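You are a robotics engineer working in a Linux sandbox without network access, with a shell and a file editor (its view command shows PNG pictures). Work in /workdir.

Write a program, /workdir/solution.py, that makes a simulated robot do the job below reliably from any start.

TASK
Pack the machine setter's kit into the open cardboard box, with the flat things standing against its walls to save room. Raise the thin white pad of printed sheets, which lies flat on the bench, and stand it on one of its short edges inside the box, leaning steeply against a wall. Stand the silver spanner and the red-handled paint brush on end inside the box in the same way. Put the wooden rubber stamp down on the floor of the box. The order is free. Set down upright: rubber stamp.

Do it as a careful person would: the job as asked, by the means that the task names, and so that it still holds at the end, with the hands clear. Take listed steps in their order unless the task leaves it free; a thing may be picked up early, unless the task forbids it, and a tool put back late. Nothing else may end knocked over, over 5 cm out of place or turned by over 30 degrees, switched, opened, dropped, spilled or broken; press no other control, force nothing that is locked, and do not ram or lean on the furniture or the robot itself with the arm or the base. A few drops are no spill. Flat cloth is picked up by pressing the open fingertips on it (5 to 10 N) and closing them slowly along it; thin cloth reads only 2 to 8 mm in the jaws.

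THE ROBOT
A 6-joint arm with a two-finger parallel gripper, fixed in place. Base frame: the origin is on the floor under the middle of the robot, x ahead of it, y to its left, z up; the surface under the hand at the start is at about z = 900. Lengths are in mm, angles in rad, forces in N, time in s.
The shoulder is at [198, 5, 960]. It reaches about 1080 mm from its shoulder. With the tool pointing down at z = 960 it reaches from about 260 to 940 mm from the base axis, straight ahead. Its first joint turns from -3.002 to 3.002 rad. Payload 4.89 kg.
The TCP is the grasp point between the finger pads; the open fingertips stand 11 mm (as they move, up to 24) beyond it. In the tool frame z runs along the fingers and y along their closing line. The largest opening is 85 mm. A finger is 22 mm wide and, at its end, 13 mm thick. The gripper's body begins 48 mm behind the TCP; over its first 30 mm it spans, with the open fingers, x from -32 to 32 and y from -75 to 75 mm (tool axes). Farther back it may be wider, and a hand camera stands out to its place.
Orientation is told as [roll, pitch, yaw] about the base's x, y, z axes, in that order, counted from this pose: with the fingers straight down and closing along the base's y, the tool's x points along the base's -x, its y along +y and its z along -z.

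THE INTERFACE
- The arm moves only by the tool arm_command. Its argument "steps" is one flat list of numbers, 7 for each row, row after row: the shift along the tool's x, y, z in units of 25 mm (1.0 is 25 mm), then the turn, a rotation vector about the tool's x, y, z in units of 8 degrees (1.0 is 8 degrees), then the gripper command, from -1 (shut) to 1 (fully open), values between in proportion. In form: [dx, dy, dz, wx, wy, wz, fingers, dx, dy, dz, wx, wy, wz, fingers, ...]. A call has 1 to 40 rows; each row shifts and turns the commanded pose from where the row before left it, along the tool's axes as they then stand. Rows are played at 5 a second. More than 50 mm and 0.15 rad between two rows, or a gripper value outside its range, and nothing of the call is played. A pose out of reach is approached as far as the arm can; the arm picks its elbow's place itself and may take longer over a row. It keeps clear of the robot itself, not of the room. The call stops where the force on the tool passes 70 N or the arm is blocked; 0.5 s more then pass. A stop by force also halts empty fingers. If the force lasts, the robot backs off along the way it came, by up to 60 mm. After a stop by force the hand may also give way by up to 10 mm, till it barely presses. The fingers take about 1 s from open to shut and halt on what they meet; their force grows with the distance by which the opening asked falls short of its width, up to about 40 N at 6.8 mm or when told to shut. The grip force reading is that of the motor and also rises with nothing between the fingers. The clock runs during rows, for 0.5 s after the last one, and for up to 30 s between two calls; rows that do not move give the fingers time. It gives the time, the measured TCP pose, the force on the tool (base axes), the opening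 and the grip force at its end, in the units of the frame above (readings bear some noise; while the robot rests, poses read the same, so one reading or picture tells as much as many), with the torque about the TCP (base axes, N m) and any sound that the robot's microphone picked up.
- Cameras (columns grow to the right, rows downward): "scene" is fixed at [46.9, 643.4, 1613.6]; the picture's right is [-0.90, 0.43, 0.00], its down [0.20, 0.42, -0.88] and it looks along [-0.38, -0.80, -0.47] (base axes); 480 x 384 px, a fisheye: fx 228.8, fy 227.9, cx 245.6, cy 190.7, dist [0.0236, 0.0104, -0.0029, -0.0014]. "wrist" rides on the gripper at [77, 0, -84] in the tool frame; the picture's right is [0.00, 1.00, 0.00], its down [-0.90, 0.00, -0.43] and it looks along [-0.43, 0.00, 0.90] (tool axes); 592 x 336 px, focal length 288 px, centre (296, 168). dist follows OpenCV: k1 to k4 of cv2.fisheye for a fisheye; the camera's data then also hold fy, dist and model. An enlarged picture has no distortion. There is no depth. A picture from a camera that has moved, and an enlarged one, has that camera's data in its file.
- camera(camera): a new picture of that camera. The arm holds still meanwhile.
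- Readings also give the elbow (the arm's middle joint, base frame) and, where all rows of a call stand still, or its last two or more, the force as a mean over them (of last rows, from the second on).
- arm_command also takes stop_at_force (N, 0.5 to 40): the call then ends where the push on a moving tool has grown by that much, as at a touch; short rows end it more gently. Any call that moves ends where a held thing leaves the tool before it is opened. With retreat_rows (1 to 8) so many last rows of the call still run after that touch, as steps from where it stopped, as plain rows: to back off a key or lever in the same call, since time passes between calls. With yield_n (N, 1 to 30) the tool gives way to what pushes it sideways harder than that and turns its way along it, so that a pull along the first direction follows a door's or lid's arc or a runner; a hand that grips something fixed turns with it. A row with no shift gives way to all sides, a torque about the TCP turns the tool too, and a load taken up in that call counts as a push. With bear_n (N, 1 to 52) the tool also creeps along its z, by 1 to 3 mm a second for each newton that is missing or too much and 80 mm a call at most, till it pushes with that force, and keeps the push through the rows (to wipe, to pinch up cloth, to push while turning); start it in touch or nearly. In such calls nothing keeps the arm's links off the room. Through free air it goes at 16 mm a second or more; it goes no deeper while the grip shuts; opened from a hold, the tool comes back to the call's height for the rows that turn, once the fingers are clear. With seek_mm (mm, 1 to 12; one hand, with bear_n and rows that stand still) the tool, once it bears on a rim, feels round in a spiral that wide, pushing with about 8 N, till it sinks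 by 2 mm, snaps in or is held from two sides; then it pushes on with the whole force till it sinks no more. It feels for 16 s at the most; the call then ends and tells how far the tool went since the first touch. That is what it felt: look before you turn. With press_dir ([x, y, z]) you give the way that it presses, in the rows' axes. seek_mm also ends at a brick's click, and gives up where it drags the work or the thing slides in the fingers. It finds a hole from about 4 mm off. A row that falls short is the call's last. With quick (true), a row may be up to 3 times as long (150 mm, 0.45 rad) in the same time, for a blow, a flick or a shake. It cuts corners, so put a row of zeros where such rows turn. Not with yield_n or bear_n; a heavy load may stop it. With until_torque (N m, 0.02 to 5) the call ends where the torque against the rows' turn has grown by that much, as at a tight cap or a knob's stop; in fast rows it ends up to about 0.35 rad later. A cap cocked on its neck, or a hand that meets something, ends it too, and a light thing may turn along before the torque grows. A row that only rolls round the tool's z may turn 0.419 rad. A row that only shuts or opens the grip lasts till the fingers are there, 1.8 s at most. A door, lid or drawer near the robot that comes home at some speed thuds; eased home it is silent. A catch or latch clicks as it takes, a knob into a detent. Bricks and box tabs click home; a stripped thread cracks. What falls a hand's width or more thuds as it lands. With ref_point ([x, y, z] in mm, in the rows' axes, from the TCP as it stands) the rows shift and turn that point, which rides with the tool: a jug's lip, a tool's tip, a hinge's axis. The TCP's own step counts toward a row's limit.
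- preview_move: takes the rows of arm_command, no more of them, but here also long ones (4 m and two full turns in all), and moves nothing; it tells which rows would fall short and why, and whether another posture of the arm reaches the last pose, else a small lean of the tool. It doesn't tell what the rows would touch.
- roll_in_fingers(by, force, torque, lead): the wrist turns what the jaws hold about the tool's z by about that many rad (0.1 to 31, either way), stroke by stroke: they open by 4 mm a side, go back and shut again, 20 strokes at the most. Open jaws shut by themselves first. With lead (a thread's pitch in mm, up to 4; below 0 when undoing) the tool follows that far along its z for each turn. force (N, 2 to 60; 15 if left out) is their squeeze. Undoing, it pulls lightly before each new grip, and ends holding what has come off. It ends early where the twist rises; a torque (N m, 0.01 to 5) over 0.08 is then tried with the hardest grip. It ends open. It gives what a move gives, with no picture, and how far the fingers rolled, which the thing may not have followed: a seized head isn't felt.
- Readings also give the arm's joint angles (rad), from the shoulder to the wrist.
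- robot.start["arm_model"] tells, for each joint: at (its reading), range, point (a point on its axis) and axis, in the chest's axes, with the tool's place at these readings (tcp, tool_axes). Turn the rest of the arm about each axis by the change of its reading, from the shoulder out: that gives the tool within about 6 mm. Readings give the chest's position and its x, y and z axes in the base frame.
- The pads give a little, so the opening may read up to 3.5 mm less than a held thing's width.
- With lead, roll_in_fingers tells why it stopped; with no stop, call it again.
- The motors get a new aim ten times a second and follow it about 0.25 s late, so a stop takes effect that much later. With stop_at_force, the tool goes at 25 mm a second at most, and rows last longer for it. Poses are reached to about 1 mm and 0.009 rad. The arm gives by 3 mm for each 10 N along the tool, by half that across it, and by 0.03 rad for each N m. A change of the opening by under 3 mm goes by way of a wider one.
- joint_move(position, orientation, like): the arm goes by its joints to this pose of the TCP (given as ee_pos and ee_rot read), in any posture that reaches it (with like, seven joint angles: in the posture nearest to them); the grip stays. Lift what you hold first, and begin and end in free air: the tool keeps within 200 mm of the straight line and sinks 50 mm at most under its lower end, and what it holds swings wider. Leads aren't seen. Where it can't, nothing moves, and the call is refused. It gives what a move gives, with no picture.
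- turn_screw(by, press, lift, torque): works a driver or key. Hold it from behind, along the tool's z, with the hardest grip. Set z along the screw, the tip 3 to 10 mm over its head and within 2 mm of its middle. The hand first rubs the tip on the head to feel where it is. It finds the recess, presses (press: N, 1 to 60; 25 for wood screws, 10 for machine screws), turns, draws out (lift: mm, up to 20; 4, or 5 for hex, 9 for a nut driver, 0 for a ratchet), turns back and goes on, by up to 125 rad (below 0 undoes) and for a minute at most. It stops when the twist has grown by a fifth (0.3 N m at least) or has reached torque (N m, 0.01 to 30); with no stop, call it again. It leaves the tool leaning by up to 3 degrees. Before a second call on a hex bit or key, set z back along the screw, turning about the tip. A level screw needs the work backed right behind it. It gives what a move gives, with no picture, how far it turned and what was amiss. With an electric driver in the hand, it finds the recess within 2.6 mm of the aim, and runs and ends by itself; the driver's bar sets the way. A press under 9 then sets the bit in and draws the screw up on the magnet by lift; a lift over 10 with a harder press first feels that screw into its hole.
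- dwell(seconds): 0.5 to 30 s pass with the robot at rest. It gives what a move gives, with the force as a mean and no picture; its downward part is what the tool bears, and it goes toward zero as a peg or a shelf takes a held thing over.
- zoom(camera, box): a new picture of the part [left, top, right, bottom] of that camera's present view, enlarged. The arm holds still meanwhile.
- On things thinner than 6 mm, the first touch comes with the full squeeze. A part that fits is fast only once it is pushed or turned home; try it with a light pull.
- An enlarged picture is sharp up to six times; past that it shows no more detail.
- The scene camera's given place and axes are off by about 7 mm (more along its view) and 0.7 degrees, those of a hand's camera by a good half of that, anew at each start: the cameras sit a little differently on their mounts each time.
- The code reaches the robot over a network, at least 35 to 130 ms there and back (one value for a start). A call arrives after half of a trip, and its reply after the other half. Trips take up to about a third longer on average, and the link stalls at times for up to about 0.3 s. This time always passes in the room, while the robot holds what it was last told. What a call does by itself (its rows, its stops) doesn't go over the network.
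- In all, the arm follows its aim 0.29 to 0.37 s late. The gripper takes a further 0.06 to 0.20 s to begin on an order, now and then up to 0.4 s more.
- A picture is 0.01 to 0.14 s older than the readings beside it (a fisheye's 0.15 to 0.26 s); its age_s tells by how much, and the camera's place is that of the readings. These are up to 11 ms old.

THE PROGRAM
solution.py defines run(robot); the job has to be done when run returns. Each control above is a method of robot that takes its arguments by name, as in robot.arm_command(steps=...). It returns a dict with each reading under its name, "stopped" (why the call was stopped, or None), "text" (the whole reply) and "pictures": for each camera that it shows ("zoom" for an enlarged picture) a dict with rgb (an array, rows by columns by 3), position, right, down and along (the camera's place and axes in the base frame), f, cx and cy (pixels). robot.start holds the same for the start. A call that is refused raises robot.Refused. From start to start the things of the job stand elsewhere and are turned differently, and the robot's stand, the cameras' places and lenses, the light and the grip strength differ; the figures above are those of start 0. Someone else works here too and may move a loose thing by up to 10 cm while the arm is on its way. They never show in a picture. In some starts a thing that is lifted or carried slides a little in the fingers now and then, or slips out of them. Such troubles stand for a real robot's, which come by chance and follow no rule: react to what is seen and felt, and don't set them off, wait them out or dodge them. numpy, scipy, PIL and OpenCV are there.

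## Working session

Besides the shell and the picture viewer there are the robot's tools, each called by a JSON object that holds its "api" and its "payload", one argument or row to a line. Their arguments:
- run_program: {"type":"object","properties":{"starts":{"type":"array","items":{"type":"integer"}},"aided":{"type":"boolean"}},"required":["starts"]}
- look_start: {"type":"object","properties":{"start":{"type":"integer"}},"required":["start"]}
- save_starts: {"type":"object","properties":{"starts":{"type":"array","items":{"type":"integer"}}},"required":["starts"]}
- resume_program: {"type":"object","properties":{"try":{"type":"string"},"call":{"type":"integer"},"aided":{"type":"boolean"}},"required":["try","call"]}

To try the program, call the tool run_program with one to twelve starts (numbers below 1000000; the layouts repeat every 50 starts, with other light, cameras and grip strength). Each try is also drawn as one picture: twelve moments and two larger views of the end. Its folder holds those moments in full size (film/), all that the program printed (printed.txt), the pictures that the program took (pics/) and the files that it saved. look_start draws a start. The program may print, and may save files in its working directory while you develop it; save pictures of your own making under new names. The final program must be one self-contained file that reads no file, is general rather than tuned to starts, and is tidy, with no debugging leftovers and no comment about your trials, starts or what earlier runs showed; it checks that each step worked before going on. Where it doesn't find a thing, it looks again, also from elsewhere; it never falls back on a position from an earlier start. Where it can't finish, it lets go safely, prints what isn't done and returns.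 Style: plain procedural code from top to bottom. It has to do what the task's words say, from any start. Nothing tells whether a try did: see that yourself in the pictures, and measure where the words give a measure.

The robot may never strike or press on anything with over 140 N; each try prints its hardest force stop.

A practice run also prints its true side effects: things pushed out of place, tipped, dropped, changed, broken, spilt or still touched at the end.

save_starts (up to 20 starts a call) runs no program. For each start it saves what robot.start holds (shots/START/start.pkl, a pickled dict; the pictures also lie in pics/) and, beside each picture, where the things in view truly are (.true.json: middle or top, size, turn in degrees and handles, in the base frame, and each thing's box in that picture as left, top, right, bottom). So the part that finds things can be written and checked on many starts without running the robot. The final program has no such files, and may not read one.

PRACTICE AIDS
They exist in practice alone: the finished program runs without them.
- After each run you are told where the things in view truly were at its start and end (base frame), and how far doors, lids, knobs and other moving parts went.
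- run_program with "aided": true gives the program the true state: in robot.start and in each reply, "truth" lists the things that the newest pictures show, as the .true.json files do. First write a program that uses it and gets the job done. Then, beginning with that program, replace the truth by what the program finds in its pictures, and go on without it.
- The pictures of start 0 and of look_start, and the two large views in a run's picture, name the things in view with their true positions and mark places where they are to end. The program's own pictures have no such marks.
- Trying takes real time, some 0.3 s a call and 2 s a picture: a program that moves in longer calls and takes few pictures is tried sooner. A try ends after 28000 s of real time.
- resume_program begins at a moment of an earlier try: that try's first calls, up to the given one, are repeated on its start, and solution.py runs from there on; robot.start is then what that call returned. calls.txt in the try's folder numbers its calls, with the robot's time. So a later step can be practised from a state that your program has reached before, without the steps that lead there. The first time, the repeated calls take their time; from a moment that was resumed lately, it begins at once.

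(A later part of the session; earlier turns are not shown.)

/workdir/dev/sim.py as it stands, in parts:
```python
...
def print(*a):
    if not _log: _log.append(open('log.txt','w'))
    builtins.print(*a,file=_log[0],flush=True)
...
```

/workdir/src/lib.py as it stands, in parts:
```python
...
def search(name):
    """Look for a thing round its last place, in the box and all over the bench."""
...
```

{"api": "run_program", "payload": {
  "starts": [331,332,333,334,335,336,337,338,339,340,341,342],
  "aided": false
}}

```text
start 331: the program ran to its end; ended at 583 s after 221 calls; force stops 0; side effects: none; picture: runs/048_start331/film.png
truly, at the start (base frame, mm): pad of moulding recipe sheets middle [566.0, -163.0, 903.0], turned 103.0 degrees; open cardboard box middle [303.0, -456.0, 1000.0], turned -40.0 degrees; spanner middle [818.0, -29.0, 904.0], turned 72.0 degrees; paint brush middle [692.0, 101.0, 908.0], turned -120.0 degrees; rubber stamp middle [149.0, -599.0, 939.0], turned -145.0 degrees; carton top [303.0, -452.0, 906.0], turned -40.0 degrees
truly, at the end (base frame, mm): pad of moulding recipe sheets middle [382.0, -523.0, 978.0], turned -40.0 degrees; open cardboard box middle [303.0, -456.0, 1000.0], turned -40.0 degrees; spanner middle [222.0, -389.0, 990.0], turned -40.0 degrees; paint brush middle [372.0, -417.0, 1014.0], turned -118.0 degrees; rubber stamp middle [303.0, -454.0, 945.0], turned 140.0 degrees; carton top [303.0, -452.0, 906.0], turned -40.0 degrees; cup lid middle [277.0, -727.0, 1004.0], turned -130.0 degrees; plastic cup middle [277.0, -727.0, 953.0], turned -130.0 degrees; yellow reset key middle [528.0, -691.0, 952.0], slid to -0.0 (shut 0.0, open 3.0); blue find part key middle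 [564.0, -655.0, 952.0], slid to -0.0 (shut 0.0, open 3.0); plastic cup middle [631.0, -409.0, 953.0], turned -150.0 degrees; green belt on key middle [468.0, -751.0, 952.0], slid to -0.0 (shut 0.0, open 3.0); black forward key middle [599.0, -620.0, 952.0], slid to -0.0 (shut 0.0, open 3.0)
truly, parts that move: kitchen scale tare button slides from 0 (shut) to 2 (open) mm: -0 at the start, -0 to -0 on the way, -0 at the end; tester ram slides from 0 (shut) to 58 (open) mm: 0 at the start, 0 to 0 on the way, 0 at the end; green test key slides from 0 (shut) to 3 (open) mm: -0 at the start, -0 to -0 on the way, -0 at the end; yellow reset key slides from 0 (shut) to 3 (open) mm: -0 at the start, -0 to -0 on the way, -0 at the end; blue find part key slides from 0 (shut) to 3 (open) mm: -0 at the start, -0 to -0 on the way, -0 at the end; feed handwheel turns from 0 (shut) to 360 (open) degrees: -0 at the start, -0 to -0 on the way, -0 at the end; red belt off key slides from 0 (shut) to 3 (open) mm: -0 at the start, -0 to -0 on the way, -0 at the end; green belt on key slides from 0 (shut) to 3 (open) mm: -0 at the start, -0 to -0 on the way, -0 at the end

start 332: the program ran to its end; ended at 1055 s after 337 calls; force stops 0; side effects: none; picture: runs/048_start332/film.png
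truly, at the start (base frame, mm): pad of moulding recipe sheets middle [546.0, -240.0, 903.0], turned 65.0 degrees; open cardboard box middle [414.0, -488.0, 1000.0], turned -45.0 degrees; spanner middle [828.0, -16.0, 904.0], turned 135.0 degrees; paint brush middle [745.0, -106.0, 908.0], turned -45.0 degrees; carton top [414.0, -485.0, 906.0], turned -45.0 degrees
truly, at the end (base frame, mm): pad of moulding recipe sheets middle [330.0, -409.0, 978.0], turned 135.0 degrees; open cardboard box middle [411.0, -485.0, 1000.0], turned -45.0 degrees; spanner middle [464.0, -428.0, 991.0], turned -129.0 degrees; paint brush middle [482.0, -556.0, 1014.0], turned 136.0 degrees; rubber stamp middle [412.0, -487.0, 945.0], turned 131.0 degrees; blue find part key middle [599.0, -620.0, 952.0], slid to -0.0 (shut 0.0, open 3.0); black forward key middle [634.0, -585.0, 952.0], slid to -0.0 (shut 0.0, open 3.0); yellow reset key middle [564.0, -655.0, 952.0], slid to -0.0 (shut 0.0, open 3.0); plastic cup middle [687.0, -446.0, 953.0], turned -150.0 degrees; white back key middle [670.0, -549.0, 952.0], slid to -0.0 (shut 0.0, open 3.0)
truly, parts that move: tester ram slides from 0 (shut) to 58 (open) mm: 0 at the start, 0 to 0 on the way, 0 at the end; kitchen scale tare button slides from 0 (shut) to 2 (open) mm: -0 at the start, -0 to -0 on the way, -0 at the end; blue air valve turns from 0 (shut) to 90 (open) degrees: 0 at the start, 0 to 0 on the way, 0 at the end; green test key slides from 0 (shut) to 3 (open) mm: -0 at the start, -0 to -0 on the way, -0 at the end; black forward key slides from 0 (shut) to 3 (open) mm: -0 at the start, -0 to -0 on the way, -0 at the end; white back key slides from 0 (shut) to 3 (open) mm: -0 at the start, -0 to -0 on the way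, -0 at the end; green belt on key slides from 0 (shut) to 3 (open) mm: -0 at the start, -0 to -0 on the way, -0 at the end; yellow reset key slides from 0 (shut) to 3 (open) mm: -0 at the start, -0 to -0 on the way, -0 at the end

start 333: the program ran to its end; ended at 396 s after 139 calls; force stops 0; side effects: none; picture: runs/048_start333/film.png
truly, at the start (base frame, mm): pad of moulding recipe sheets middle [383.0, 158.0, 903.0], turned -89.0 degrees; open cardboard box middle [480.0, -94.0, 1000.0], turned -170.0 degrees; spanner middle [501.0, 742.0, 904.0], turned -154.0 degrees; paint brush middle [571.0, 477.0, 908.0], turned 50.0 degrees; rubber stamp middle [387.0, -543.0, 939.0], turned -148.0 degrees; carton top [483.0, -96.0, 906.0], turned -170.0 degrees
truly, at the end (base frame, mm): pad of moulding recipe sheets middle [373.0, -118.0, 978.0], turned -170.0 degrees; open cardboard box middle [477.0, -94.0, 1000.0], turned -170.0 degrees; spanner middle [493.0, -171.0, 991.0], turned 100.0 degrees; paint brush middle [577.0, -77.0, 1013.0], turned -169.0 degrees; rubber stamp middle [478.0, -94.0, 945.0], turned -173.0 degrees; cup lid middle [577.0, -305.0, 1004.0], turned -85.0 degrees; plastic cup middle [577.0, -305.0, 953.0], turned -85.0 degrees
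truly, parts that move: blue find part key slides from 0 (shut) to 3 (open) mm: -0 at the start, -0 to -0 on the way, -0 at the end; black forward key slides from 0 (shut) to 3 (open) mm: -0 at the start, -0 to -0 on the way, -0 at the end; yellow reset key slides from 0 (shut) to 3 (open) mm: -0 at the start, -0 to -0 on the way, -0 at the end; white back key slides from 0 (shut) to 3 (open) mm: -0 at the start, -0 to -0 on the way, -0 at the end; tester ram slides from 0 (shut) to 58 (open) mm: 0 at the start, 0 to 0 on the way, 0 at the end; kitchen scale tare button slides from 0 (shut) to 2 (open) mm: -0 at the start, -0 to -0 on the way, -0 at the end; blue air valve turns from 0 (shut) to 90 (open) degrees: 0 at the start, 0 to 0 on the way, 0 at the end; green test key slides from 0 (shut) to 3 (open) mm: -0 at the start, -0 to -0 on the way, -0 at the end

start 334: the program ran to its end; ended at 748 s after 228 calls; force stops 0; side effects: none; picture: runs/048_start334/film.png
truly, at the start (base frame, mm): pad of moulding recipe sheets middle [603.0, -35.0, 903.0], turned 159.0 degrees; open cardboard box middle [348.0, -402.0, 1000.0], turned 129.0 degrees; spanner middle [839.0, 45.0, 904.0], turned 35.0 degrees; paint brush middle [805.0, -104.0, 908.0], turned 47.0 degrees; rubber stamp middle [103.0, -991.0, 939.0], turned -12.0 degrees; carton top [347.0, -405.0, 906.0], turned 129.0 degrees
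truly, at the end (base frame, mm): pad of moulding recipe sheets middle [392.0, -544.0, 978.0], turned -49.0 degrees; open cardboard box middle [323.0, -459.0, 1000.0], turned 131.0 degrees; spanner middle [253.0, -384.0, 990.0], turned -48.0 degrees; paint brush middle [271.0, -510.0, 1013.0], turned 42.0 degrees; rubber stamp middle [330.0, -454.0, 945.0], turned 177.0 degrees; plastic cup middle [589.0, -348.0, 953.0], turned -150.0 degrees
truly, parts that move: tester ram slides from 0 (shut) to 58 (open) mm: 0 at the start, 0 to 0 on the way, 0 at the end; kitchen scale tare button slides from 0 (shut) to 2 (open) mm: -0 at the start, -0 to -0 on the way, -0 at the end; blue air valve turns from 0 (shut) to 90 (open) degrees: 0 at the start, 0 to 0 on the way, 0 at the end; green test key slides from 0 (shut) to 3 (open) mm: -0 at the start, -0 to -0 on the way, -0 at the end; green belt on key slides from 0 (shut) to 3 (open) mm: -0 at the start, -0 to -0 on the way, -0 at the end; red belt off key slides from 0 (shut) to 3 (open) mm: -0 at the start, -0 to -0 on the way, -0 at the end; yellow reset key slides from 0 (shut) to 3 (open) mm: -0 at the start, -0 to -0 on the way, -0 at the end; feed handwheel turns from 0 (shut) to 360 (open) degrees: -0 at the start, -0 to -0 on the way, -0 at the end

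start 335: the program ran to its end; ended at 616 s after 230 calls; force stops 0; side effects: none; picture: runs/048_start335/film.png
truly, at the start (base frame, mm): pad of moulding recipe sheets middle [462.0, 258.0, 903.0], turned 175.0 degrees; open cardboard box middle [507.0, -177.0, 1000.0], turned -92.0 degrees; paint brush middle [569.0, 466.0, 908.0], turned 148.0 degrees; rubber stamp middle [462.0, -504.0, 939.0], turned -129.0 degrees; carton top [510.0, -175.0, 906.0], turned -92.0 degrees
truly, at the end (base frame, mm): pad of moulding recipe sheets middle [514.0, -68.0, 978.0], turned 88.0 degrees; open cardboard box middle [507.0, -176.0, 1000.0], turned -92.0 degrees; spanner middle [435.0, -174.0, 991.0], turned -2.0 degrees; paint brush middle [509.0, -274.0, 1013.0], turned 87.0 degrees; rubber stamp middle [511.0, -169.0, 945.0], turned -95.0 degrees; cup lid middle [697.0, -355.0, 1004.0], turned -85.0 degrees
truly, parts that move: black forward key slides from 0 (shut) to 3 (open) mm: -0 at the start, -0 to -0 on the way, -0 at the end; white back key slides from 0 (shut) to 3 (open) mm: -0 at the start, -0 to -0 on the way, -0 at the end; blue find part key slides from 0 (shut) to 3 (open) mm: -0 at the start, -0 to -0 on the way, -0 at the end; tester ram slides from 0 (shut) to 58 (open) mm: 0 at the start, 0 to 0 on the way, 0 at the end; kitchen scale tare button slides from 0 (shut) to 2 (open) mm: -0 at the start, -0 to -0 on the way, -0 at the end; green test key slides from 0 (shut) to 3 (open) mm: -0 at the start, -0 to -0 on the way, -0 at the end; feed handwheel turns from 0 (shut) to 360 (open) degrees: -0 at the start, -0 to -0 on the way, -0 at the end; red belt off key slides from 0 (shut) to 3 (open) mm: -0 at the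 start, -0 to -0 on the way, -0 at the end

start 336: the program ran to its end; ended at 595 s after 215 calls; force stops 0; side effects: none; picture: runs/048_start336/film.png
truly, at the start (base frame, mm): pad of moulding recipe sheets middle [692.0, -234.0, 903.0], turned -64.0 degrees; open cardboard box middle [405.0, -577.0, 1000.0], turned -44.0 degrees; spanner middle [890.0, 162.0, 904.0], turned 11.0 degrees; paint brush middle [834.0, -92.0, 908.0], turned -41.0 degrees; rubber stamp middle [72.0, -710.0, 939.0], turned -9.0 degrees; carton top [405.0, -573.0, 906.0], turned -44.0 degrees
truly, at the end (base frame, mm): pad of moulding recipe sheets middle [327.0, -496.0, 978.0], turned -44.0 degrees; open cardboard box middle [403.0, -575.0, 1000.0], turned -44.0 degrees; spanner middle [454.0, -515.0, 991.0], turned -134.0 degrees; paint brush middle [476.0, -643.0, 1013.0], turned 139.0 degrees; rubber stamp middle [405.0, -573.0, 945.0], turned -48.0 degrees; cup lid middle [355.0, -786.0, 1004.0], turned -130.0 degrees; yellow reset key middle [599.0, -691.0, 952.0], slid to -0.0 (shut 0.0, open 3.0); blue find part key middle [634.0, -655.0, 952.0], slid to -0.0 (shut 0.0, open 3.0); green belt on key middle [539.0, -751.0, 952.0], slid to -0.0 (shut 0.0, open 3.0); black forward key middle [670.0, -620.0, 952.0], slid to -0.0 (shut 0.0, open 3.0)
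truly, parts that move: tester ram slides from 0 (shut) to 58 (open) mm: 0 at the start, 0 to 0 on the way, 0 at the end; kitchen scale tare button slides from 0 (shut) to 2 (open) mm: -0 at the start, -0 to -0 on the way, -0 at the end; green test key slides from 0 (shut) to 3 (open) mm: -0 at the start, -0 to -0 on the way, -0 at the end; white back key slides from 0 (shut) to 3 (open) mm: -0 at the start, -0 to -0 on the way, -0 at the end; black forward key slides from 0 (shut) to 3 (open) mm: -0 at the start, -0 to -0 on the way, -0 at the end; yellow reset key slides from 0 (shut) to 3 (open) mm: -0 at the start, -0 to -0 on the way, -0 at the end; green belt on key slides from 0 (shut) to 3 (open) mm: -0 at the start, -0 to -0 on the way, -0 at the end; feed handwheel turns from 0 (shut) to 360 (open) degrees: -0 at the start, -0 to -0 on the way, -0 at the end

start 337: the program ran to its end; ended at 532 s after 184 calls; force stops 0; side effects: none; picture: runs/048_start337/film.png
truly, at the start (base frame, mm): pad of moulding recipe sheets middle [477.0, 206.0, 903.0], turned 50.0 degrees; open cardboard box middle [525.0, -99.0, 1000.0], turned 81.0 degrees; spanner middle [463.0, 616.0, 904.0], turned -38.0 degrees; paint brush middle [592.0, 461.0, 908.0], turned -24.0 degrees; rubber stamp middle [497.0, -627.0, 939.0], turned 178.0 degrees; carton top [522.0, -101.0, 906.0], turned 81.0 degrees
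truly, at the end (base frame, mm): pad of moulding recipe sheets middle [489.0, -209.0, 978.0], turned 77.0 degrees; open cardboard box middle [524.0, -105.0, 1000.0], turned 81.0 degrees; spanner middle [448.0, -94.0, 991.0], turned -8.0 degrees; paint brush middle [540.0, -9.0, 1013.0], turned -97.0 degrees; rubber stamp middle [521.0, -103.0, 945.0], turned 83.0 degrees
truly, parts that move: tester ram slides from 0 (shut) to 58 (open) mm: 0 at the start, 0 to 0 on the way, 0 at the end; kitchen scale tare button slides from 0 (shut) to 2 (open) mm: -0 at the start, -0 to -0 on the way, -0 at the end; green test key slides from 0 (shut) to 3 (open) mm: -0 at the start, -0 to -0 on the way, -0 at the end; feed handwheel turns from 0 (shut) to 360 (open) degrees: -0 at the start, -0 to -0 on the way, -0 at the end; red belt off key slides from 0 (shut) to 3 (open) mm: -0 at the start, -0 to -0 on the way, -0 at the end; green belt on key slides from 0 (shut) to 3 (open) mm: -0 at the start, -0 to -0 on the way, -0 at the end; top drawer slides from 0 (shut) to 360 (open) mm: 0 at the start, 0 to 0 on the way, 0 at the end; middle drawer slides from 0 (shut) to 360 (open) mm: 0 at the start, 0 to 0 on the way, 0 at the end

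start 338: the program ran to its end; ended at 512 s after 176 calls; force stops 0; side effects: none; picture: runs/048_start338/film.png
truly, at the start (base frame, mm): pad of moulding recipe sheets middle [483.0, 239.0, 903.0], turned -176.0 degrees; open cardboard box middle [566.0, -95.0, 1000.0], turned 92.0 degrees; spanner middle [504.0, 724.0, 904.0], turned 18.0 degrees; paint brush middle [580.0, 374.0, 908.0], turned 11.0 degrees; rubber stamp middle [439.0, -594.0, 939.0], turned 173.0 degrees
truly, at the end (base frame, mm): pad of moulding recipe sheets middle [567.0, -212.0, 978.0], turned -88.0 degrees; open cardboard box middle [565.0, -101.0, 1000.0], turned 92.0 degrees; spanner middle [630.0, -95.0, 989.0], turned -175.0 degrees; paint brush middle [556.0, -2.0, 1013.0], turned -88.0 degrees; rubber stamp middle [561.0, -106.0, 945.0], turned 88.0 degrees; cup lid middle [662.0, -355.0, 1004.0], turned -85.0 degrees
truly, parts that move: tester ram slides from 0 (shut) to 58 (open) mm: 0 at the start, 0 to 0 on the way, 0 at the end; kitchen scale tare button slides from 0 (shut) to 2 (open) mm: -0 at the start, -0 to -0 on the way, -0 at the end; green test key slides from 0 (shut) to 3 (open) mm: -0 at the start, -0 to -0 on the way, -0 at the end; feed handwheel turns from 0 (shut) to 360 (open) degrees: -0 at the start, -0 to -0 on the way, -0 at the end; red main switch turns from -90 (shut) to 0 (open) degrees: 0 at the start, 0 to 0 on the way, 0 at the end; yellow reset key slides from 0 (shut) to 3 (open) mm: -0 at the start, -0 to -0 on the way, -0 at the end; blue find part key slides from 0 (shut) to 3 (open) mm: -0 at the start, -0 to -0 on the way, -0 at the end; black forward key slides from 0 (shut) to 3 (open) mm: -0 at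 the start, -0 to -0 on the way, -0 at the end

start 339: the program ran to its end; ended at 1687 s after 572 calls; force stops 0; side effects: none; picture: runs/048_start339/film.png
truly, at the start (base frame, mm): pad of moulding recipe sheets middle [564.0, -78.0, 903.0], turned 134.0 degrees; open cardboard box middle [375.0, -394.0, 1000.0], turned -46.0 degrees; spanner middle [766.0, 134.0, 904.0], turned -156.0 degrees; paint brush middle [746.0, -181.0, 908.0], turned 169.0 degrees; rubber stamp middle [1.0, -692.0, 939.0], turned 27.0 degrees; carton top [375.0, -391.0, 906.0], turned -46.0 degrees
truly, at the end (base frame, mm): pad of moulding recipe sheets middle [304.0, -314.0, 978.0], turned 134.0 degrees; open cardboard box middle [376.0, -396.0, 1000.0], turned -46.0 degrees; spanner middle [466.0, -484.0, 1035.0], turned -18.0 degrees; paint brush middle [350.0, -464.0, 1013.0], turned 44.0 degrees; rubber stamp middle [370.0, -368.0, 945.0], turned 156.0 degrees; carton top [377.0, -392.0, 906.0], turned -46.0 degrees; kitchen scale tare button middle [968.0, -13.0, 919.0], slid to -0.0 (shut 0.0, open 2.0); tester ram middle [912.0, -332.0, 1164.0], slid to 0.0 (shut 0.0, open 58.0); blue air valve middle [980.0, -224.0, 947.0], turned to 0.0 degrees (shut 0.0, open 90.0); kitchen scale middle [1068.0, -35.0, 909.0], turned -135.0 degrees; plastic cup middle [1209.0, 49.0, 996.0], turned -125.0 degrees; green test key middle [799.0, -304.0, 947.0], slid to -0.0 (shut 0.0, open 3.0); cup stack middle [1209.0, 49.0, 971.0], turned -125.0 degrees; blue wiping cloth middle [1210.0, -209.0, 901.0]; cracked cup middle [699.0, -346.0, 953.0], turned -130.0 degrees; spray bottle middle [1351.0, -106.0, 1035.0], turned -115.0 degrees
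truly, parts that move: tester ram slides from 0 (shut) to 58 (open) mm: 0 at the start, 0 to 0 on the way, 0 at the end; kitchen scale tare button slides from 0 (shut) to 2 (open) mm: -0 at the start, -0 to -0 on the way, -0 at the end; green test key slides from 0 (shut) to 3 (open) mm: -0 at the start, -0 to -0 on the way, -0 at the end; green belt on key slides from 0 (shut) to 3 (open) mm: -0 at the start, -0 to -0 on the way, -0 at the end; yellow reset key slides from 0 (shut) to 3 (open) mm: -0 at the start, -0 to -0 on the way, -0 at the end; red belt off key slides from 0 (shut) to 3 (open) mm: -0 at the start, -0 to -0 on the way, -0 at the end; feed handwheel turns from 0 (shut) to 360 (open) degrees: -0 at the start, -0 to -0 on the way, -0 at the end; red emergency stop button slides from 0 (shut) to 6 (open) mm: 0 at the start, 0 to 0 on the way, 0 at the end
Not done: the spanner is not packed (the spanner was not found).

start 340: the program ran to its end; ended at 476 s after 167 calls; force stops 0; side effects: none; picture: runs/048_start340/film.png
truly, at the start (base frame, mm): pad of moulding recipe sheets middle [547.0, -169.0, 903.0], turned -158.0 degrees; open cardboard box middle [388.0, -410.0, 1000.0], turned -121.0 degrees; spanner middle [811.0, 50.0, 904.0], turned -140.0 degrees; paint brush middle [745.0, -131.0, 908.0], turned 124.0 degrees; rubber stamp middle [55.0, -739.0, 939.0], turned 51.0 degrees; carton top [392.0, -410.0, 906.0], turned -121.0 degrees
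truly, at the end (base frame, mm): pad of moulding recipe sheets middle [337.0, -501.0, 978.0], turned -121.0 degrees; open cardboard box middle [388.0, -410.0, 1000.0], turned -121.0 degrees; spanner middle [328.0, -372.0, 991.0], turned -29.0 degrees; paint brush middle [442.0, -326.0, 1013.0], turned -122.0 degrees; rubber stamp middle [393.0, -410.0, 945.0], turned -121.0 degrees
truly, parts that move: tester ram slides from 0 (shut) to 58 (open) mm: 0 at the start, 0 to 0 on the way, 0 at the end; kitchen scale tare button slides from 0 (shut) to 2 (open) mm: -0 at the start, -0 to -0 on the way, -0 at the end; blue air valve turns from 0 (shut) to 90 (open) degrees: 0 at the start, 0 to 0 on the way, 0 at the end; green test key slides from 0 (shut) to 3 (open) mm: -0 at the start, -0 to -0 on the way, -0 at the end; green belt on key slides from 0 (shut) to 3 (open) mm: -0 at the start, -0 to -0 on the way, -0 at the end; red belt off key slides from 0 (shut) to 3 (open) mm: -0 at the start, -0 to -0 on the way, -0 at the end; yellow reset key slides from 0 (shut) to 3 (open) mm: -0 at the start, -0 to -0 on the way, -0 at the end; feed handwheel turns from 0 (shut) to 360 (open) degrees: -0 at the start, -0 to -0 on the way, -0 at the end

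start 341: the program ran to its end; ended at 488 s after 179 calls; force stops 0; side effects: none; picture: runs/048_start341/film.png
truly, at the start (base frame, mm): pad of moulding recipe sheets middle [516.0, 268.0, 903.0], turned -16.0 degrees; open cardboard box middle [610.0, -146.0, 1000.0], turned -173.0 degrees; spanner middle [452.0, 775.0, 904.0], turned -42.0 degrees; paint brush middle [598.0, 441.0, 908.0], turned -21.0 degrees; rubber stamp middle [483.0, -527.0, 939.0], turned 122.0 degrees; carton top [612.0, -149.0, 906.0], turned -173.0 degrees
truly, at the end (base frame, mm): pad of moulding recipe sheets middle [507.0, -166.0, 978.0], turned 7.0 degrees; open cardboard box middle [611.0, -146.0, 1000.0], turned -173.0 degrees; spanner middle [606.0, -75.0, 991.0], turned -85.0 degrees; paint brush middle [713.0, -137.0, 1014.0], turned -174.0 degrees; rubber stamp middle [613.0, -149.0, 945.0], turned 13.0 degrees; carton top [613.0, -149.0, 906.0], turned -173.0 degrees; plastic cup middle [735.0, 76.0, 953.0], turned -105.0 degrees
truly, parts that move: tester ram slides from 0 (shut) to 58 (open) mm: 0 at the start, 0 to 0 on the way, 0 at the end; kitchen scale tare button slides from 0 (shut) to 2 (open) mm: -0 at the start, -0 to -0 on the way, -0 at the end; green test key slides from 0 (shut) to 3 (open) mm: -0 at the start, -0 to -0 on the way, -0 at the end; white back key slides from 0 (shut) to 3 (open) mm: -0 at the start, -0 to -0 on the way, -0 at the end; feed handwheel turns from 0 (shut) to 360 (open) degrees: -0 at the start, -0 to -0 on the way, -0 at the end; green belt on key slides from 0 (shut) to 3 (open) mm: -0 at the start, -0 to -0 on the way, -0 at the end; red main switch turns from -90 (shut) to 0 (open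) degrees: 0 at the start, 0 to 0 on the way, 0 at the end; red emergency stop button slides from 0 (shut) to 6 (open) mm: 0 at the start, 0 to 0 on the way, 0 at the end

start 342: the program ran to its end; ended at 759 s after 254 calls; force stops 0; side effects: none; picture: runs/048_start342/film.png
truly, at the start (base frame, mm): pad of moulding recipe sheets middle [684.0, -149.0, 903.0], turned 163.0 degrees; open cardboard box middle [447.0, -486.0, 1000.0], turned -38.0 degrees; spanner middle [952.0, 231.0, 904.0], turned -10.0 degrees; paint brush middle [865.0, 52.0, 908.0], turned 64.0 degrees; rubber stamp middle [293.0, -889.0, 939.0], turned 78.0 degrees; carton top [447.0, -482.0, 906.0], turned -38.0 degrees
truly, at the end (base frame, mm): pad of moulding recipe sheets middle [360.0, -417.0, 978.0], turned 142.0 degrees; open cardboard box middle [445.0, -485.0, 1000.0], turned -38.0 degrees; spanner middle [495.0, -426.0, 991.0], turned -123.0 degrees; paint brush middle [505.0, -591.0, 1016.0], turned 63.0 degrees; rubber stamp middle [447.0, -484.0, 945.0], turned -36.0 degrees; carton top [445.0, -482.0, 906.0], turned -38.0 degrees; blue find part key middle [634.0, -585.0, 952.0], slid to -0.0 (shut 0.0, open 3.0); yellow reset key middle [599.0, -620.0, 952.0], slid to -0.0 (shut 0.0, open 3.0); cup lid middle [347.0, -708.0, 1004.0], turned -130.0 degrees; black forward key middle [670.0, -549.0, 952.0], slid to -0.0 (shut 0.0, open 3.0); plastic cup middle [701.0, -389.0, 953.0], turned -150.0 degrees; white back key middle [705.0, -514.0, 952.0], slid to -0.0 (shut 0.0, open 3.0); green belt on key middle [539.0, -680.0, 952.0], slid to -0.0 (shut 0.0, open 3.0)
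truly, parts that move: tester ram slides from 0 (shut) to 58 (open) mm: 0 at the start, 0 to 0 on the way, 0 at the end; kitchen scale tare button slides from 0 (shut) to 2 (open) mm: -0 at the start, -0 to -0 on the way, -0 at the end; green test key slides from 0 (shut) to 3 (open) mm: -0 at the start, -0 to -0 on the way, -0 at the end; blue air valve turns from 0 (shut) to 90 (open) degrees: 0 at the start, 0 to 0 on the way, 0 at the end; feed handwheel turns from 0 (shut) to 360 (open) degrees: -0 at the start, -0 to -0 on the way, -0 at the end; red belt off key slides from 0 (shut) to 3 (open) mm: -0 at the start, -0 to -0 on the way, -0 at the end; green belt on key slides from 0 (shut) to 3 (open) mm: -0 at the start, -0 to -0 on the way, -0 at the end; yellow reset key slides from 0 (shut) to 3 (open) mm: -0 at the start, -0 to -0 on the way, -0 at the end
```

View /workdir/runs/048_start339/film.png

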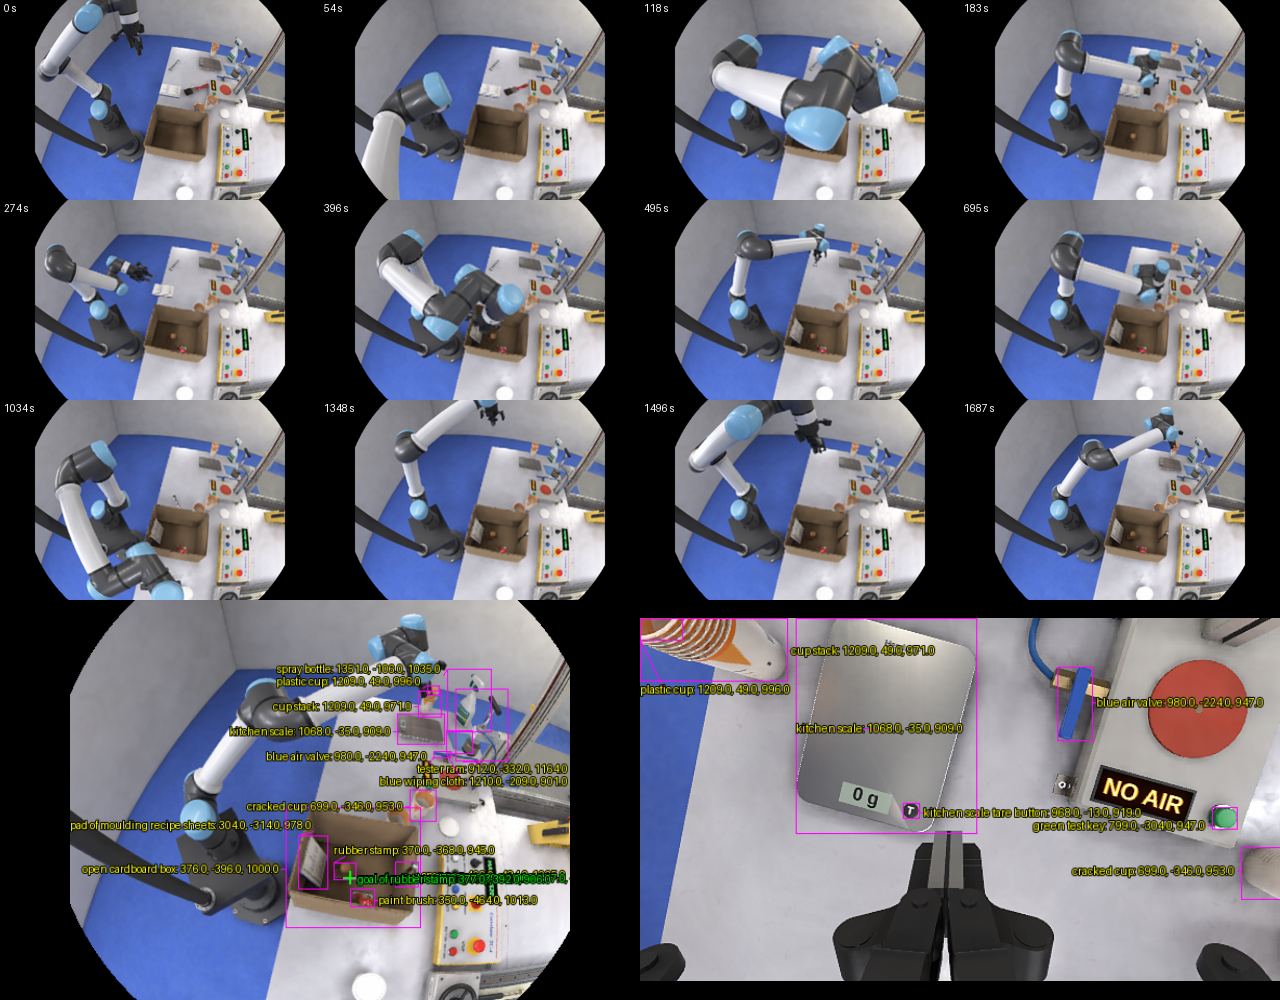

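```bash
cd /workdir/runs/048_start339; ls | head; ls pics | wc -l; cut -c1-200 calls.txt | head -5; grep -n -i "left the tool\|thud" calls.txt | cut -c1-250 | head -20
```

```text
calls.txt
film
film.png
pics
printed.txt
solution.py
366
1 5.9 s arm_command
2 6.0 s camera
3 8.2 s arm_command
4 8.3 s camera
5 10.5 s arm_command
```

```bash
cd /workdir/runs/048_start339; ls pics | tail -4; grep camera calls.txt | awk '{printf "%s:%s ", $1,$2}' | cut -c1-2400; python - <<'E'
import glob,cv2,numpy as np,json
f=sorted(glob.glob('pics/*wrist.png'))
print(len(f))
sel=f[-60:]
ims=[cv2.putText(cv2.resize(cv2.imread(x),(198,112)),x[5:8],(2,12),0,0.45,(0,255,255),1) for x in f[-100:]]
while len(ims)%10: ims.append(ims[0]*0)
cv2.imwrite('/workdir/tmp.png',np.vstack([np.hstack(ims[i:i+10]) for i in range(0,len(ims),10)]))
E
```

```text
621_wrist.json
621_wrist.png
625_wrist.json
625_wrist.png
2:6.0 4:8.3 6:10.6 8:12.8 10:14.8 12:17.1 14:19.1 16:21.4 18:23.4 20:25.7 22:28.0 24:30.5 26:48.2 28:51.4 30:54.4 32:57.4 34:90.8 36:97.9 43:118.3 50:140.6 52:147.6 67:188.3 75:203.1 77:216.3 79:222.1 82:231.3 87:244.4 89:251.4 93:258.7 99:268.1 101:274.2 110:310.3 112:316.1 116:322.9 121:332.8 123:338.9 130:374.8 138:404.3 140:414.1 150:437.3 152:444.8 163:471.4 165:478.3 176:505.1 178:512.8 187:532.8 189:539.4 204:574.7 212:591.0 214:604.7 218:616.8 220:621.1 222:622.9 224:624.6 226:626.4 243:711.8 251:726.6 254:743.7 256:750.2 260:760.2 262:764.7 264:766.5 266:768.2 268:770.1 276:826.1 278:830.6 280:832.3 282:834.1 284:835.8 307:942.1 309:946.2 311:948.0 313:949.8 315:951.5 332:1034.2 339:1060.4 347:1089.5 349:1097.8 357:1113.0 359:1128.8 363:1139.2 365:1144.3 367:1146.2 369:1147.9 371:1149.7 373:1180.7 375:1187.1 377:1193.4 379:1198.8 381:1206.6 384:1216.8 386:1219.1 388:1221.3 390:1223.4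 392:1225.6 394:1227.7 396:1229.9 398:1232.0 400:1234.3 402:1236.5 404:1239.0 406:1247.5 408:1252.3 410:1255.4 413:1272.0 415:1279.8 417:1284.2 419:1286.0 421:1287.8 423:1289.5 425:1314.7 427:1321.0 429:1325.9 431:1332.0 433:1339.2 436:1349.5 438:1351.7 440:1353.7 442:1355.8 444:1358.0 446:1360.1 448:1362.3 450:1364.4 452:1366.7 454:1368.9 456:1371.4 458:1373.7 460:1381.7 462:1384.8 464:1387.2 467:1405.2 469:1413.1 471:1417.8 473:1419.7 475:1421.5 477:1423.3 479:1452.0 481:1458.4 483:1465.1 485:1470.5 487:1477.6 490:1487.8 492:1489.8 494:1492.1 496:1494.2 498:1496.4 500:1498.5 502:1500.7 504:1502.8 506:1505.2 508:1507.5 510:1509.8 513:1523.8 515:1526.8 518:1543.0 520:1551.2 522:1555.9 524:1557.6 526:1559.4 528:1561.1 530:1588.8 532:1597.4 534:1604.7 536:1610.4 538:1618.1 541:1628.3 543:1630.6 545:1632.6 547:1634.7 549:1636.9 551:1639.0 553:1641.2 555:1643.3 557:1645.5 559:1647.8 561:1650.0 563:1652.4 565:1660.8 567:1663.8 569:1666.2 572:1686.8 
182
```

View /workdir/tmp.png

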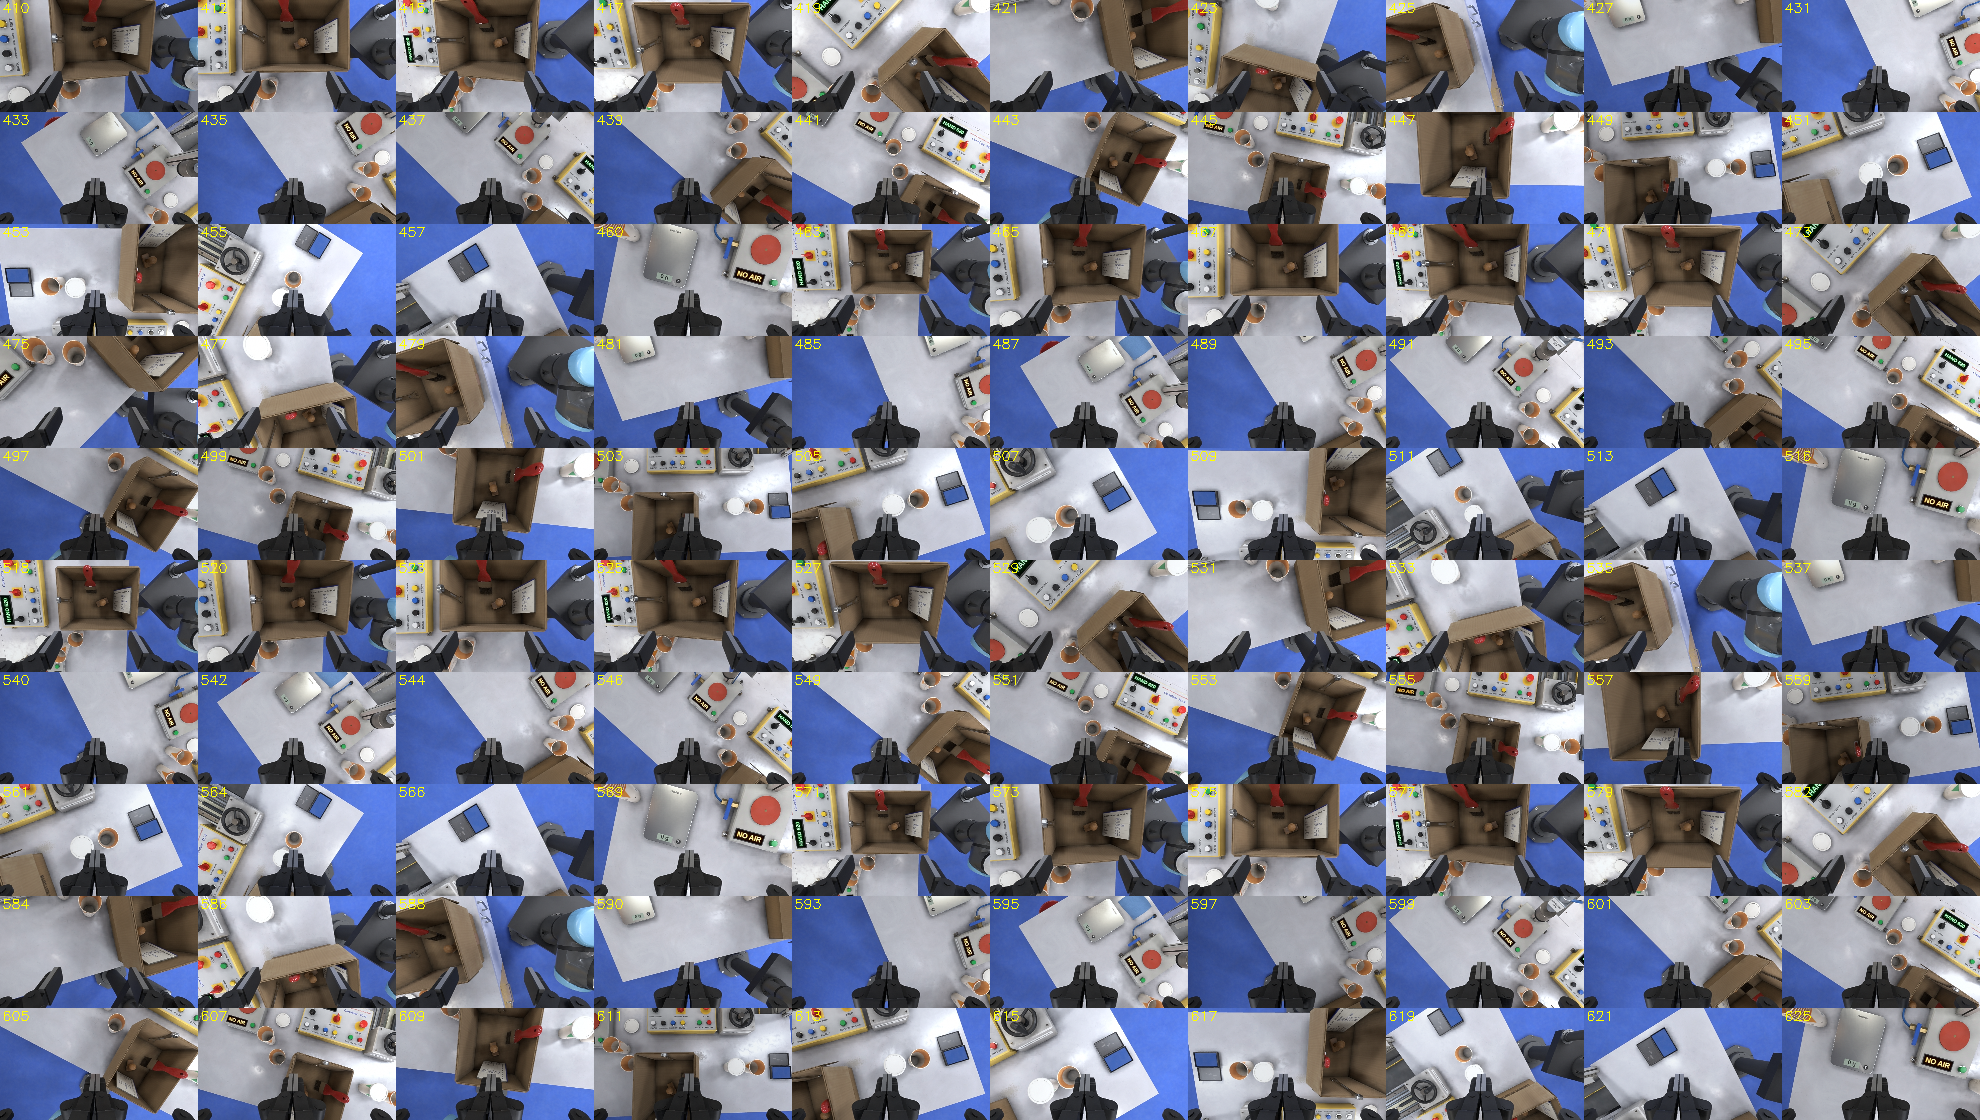

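```bash
cd /workdir/runs/048_start339; python - <<'E'
import glob,cv2,numpy as np,json
f=sorted(glob.glob('pics/*wrist.png'))
i=[k for k,x in enumerate(f) if x[5:8]=='410'][0]
ims=[cv2.putText(cv2.imread(x),x[5:8],(2,16),0,0.6,(0,255,255),2) for x in f[i-6:i]]
z=[cv2.resize(cv2.imread(f'pics/{n}_wrist.png')[60:172,70:267],(592,336),interpolation=cv2.INTER_CUBIC) for n in (523,525,527)]
ims+=z
cv2.imwrite('/workdir/tmp.png',np.vstack([np.hstack(ims[i:i+3]) for i in range(0,9,3)]))
E
sed -n '345,366p' calls.txt | tr '\n' ';'
```

```text
345 1088.1 s arm_command;346 1089.4 s arm_command;347 1089.5 s camera;348 1097.7 s arm_command;349 1097.8 s camera;350 1099.8 s arm_command;351 1103.3 s arm_command;352 1105.4 s arm_command;353 1106.3 s arm_command;354 1109.7 s arm_command;355 1111.2 s arm_command;356 1113.0 s arm_command;357 1113.0 s camera;358 1128.7 s arm_command;359 1128.8 s camera;360 1132.7 s arm_command;361 1134.8 s arm_command;362 1139.1 s arm_command;363 1139.2 s camera;364 1144.2 s arm_command;365 1144.3 s camera;366 1146.1 s arm_command;
```

View /workdir/tmp.png

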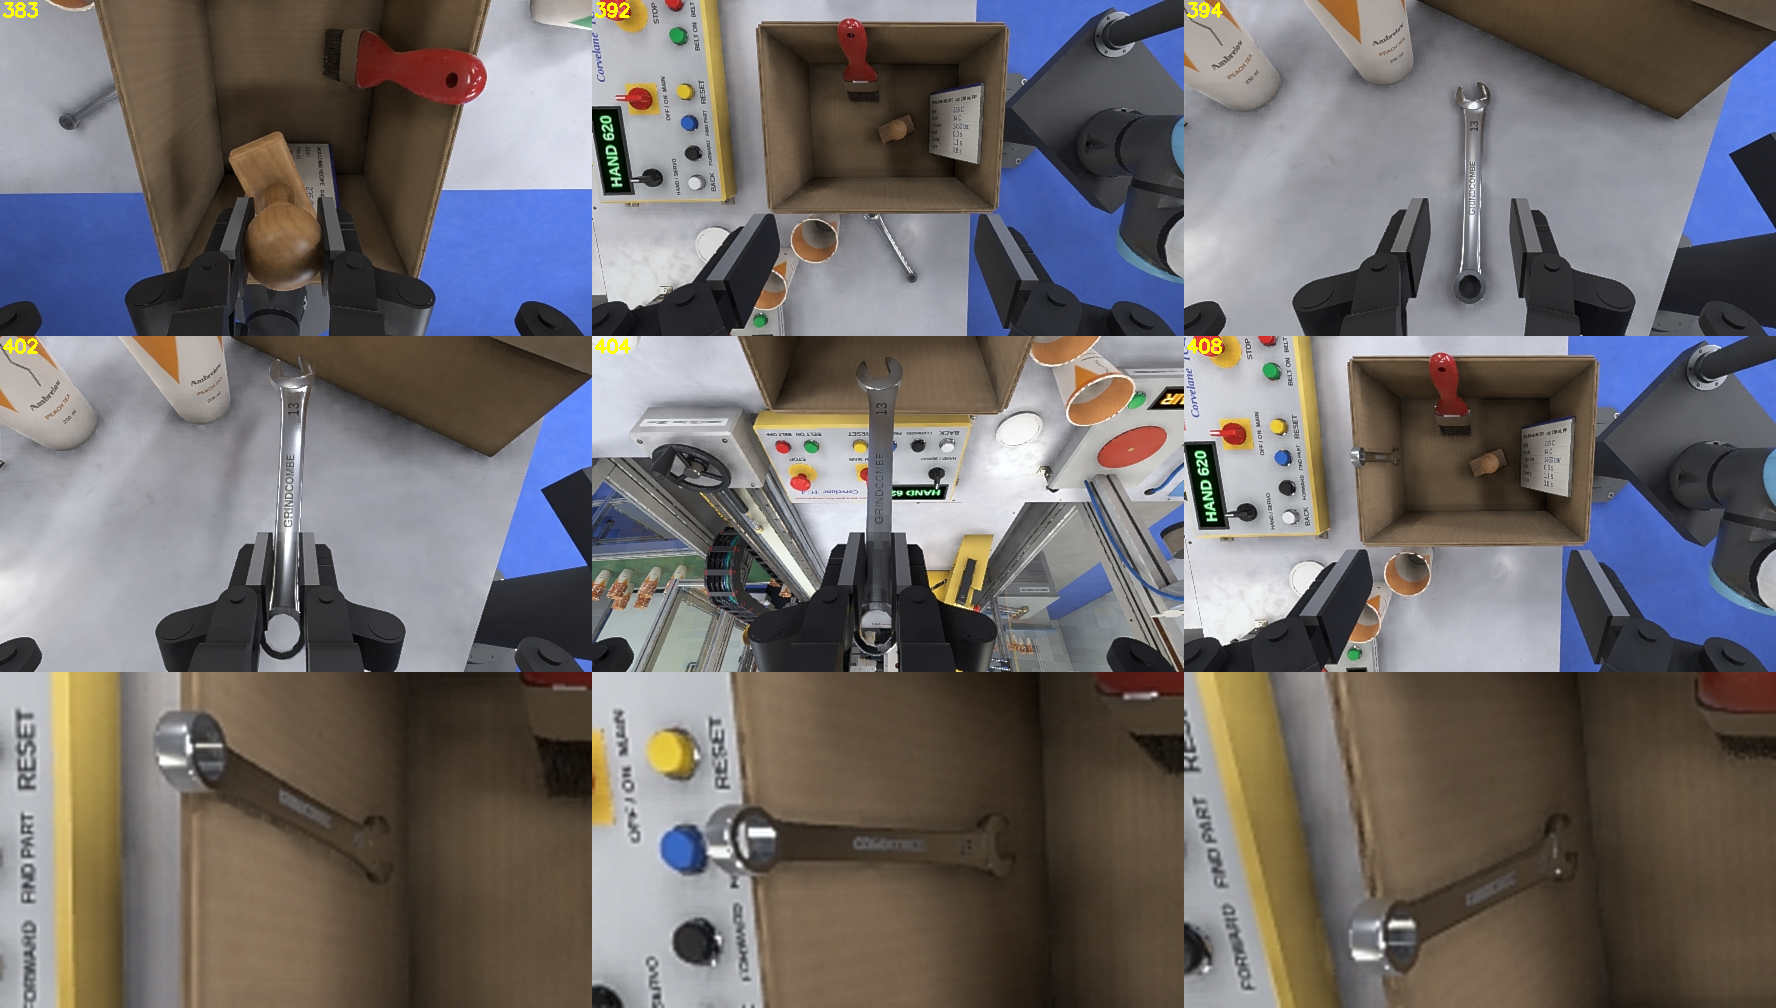

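```bash
cd /workdir/src; cat > ends.py <<'E'
import sys,glob,cv2,numpy as np,re
ims=[]
for d in sorted(sum([glob.glob(f'/workdir/runs/{a}*') for a in sys.argv[1:]],[]),key=lambda f:(f[14:17],int(re.search(r'start(\d+)',f)[1]))):
    f=sorted(glob.glob(d+'/pics/*wrist.png'),key=lambda x:int(x.split('/')[-1].split('_')[0]))[-1]
    ims.append(cv2.putText(cv2.resize(cv2.imread(f)[:270,80:512],(432,270)),d.split('start')[1],(4,20),0,0.7,(0,255,255),2))
while len(ims)%4: ims.append(ims[0]*0)
cv2.imwrite('/workdir/tmp.png',np.vstack([np.hstack(ims[i:i+4]) for i in range(0,len(ims),4)]))
E
python ends.py 048
```

```text
(no output)
```

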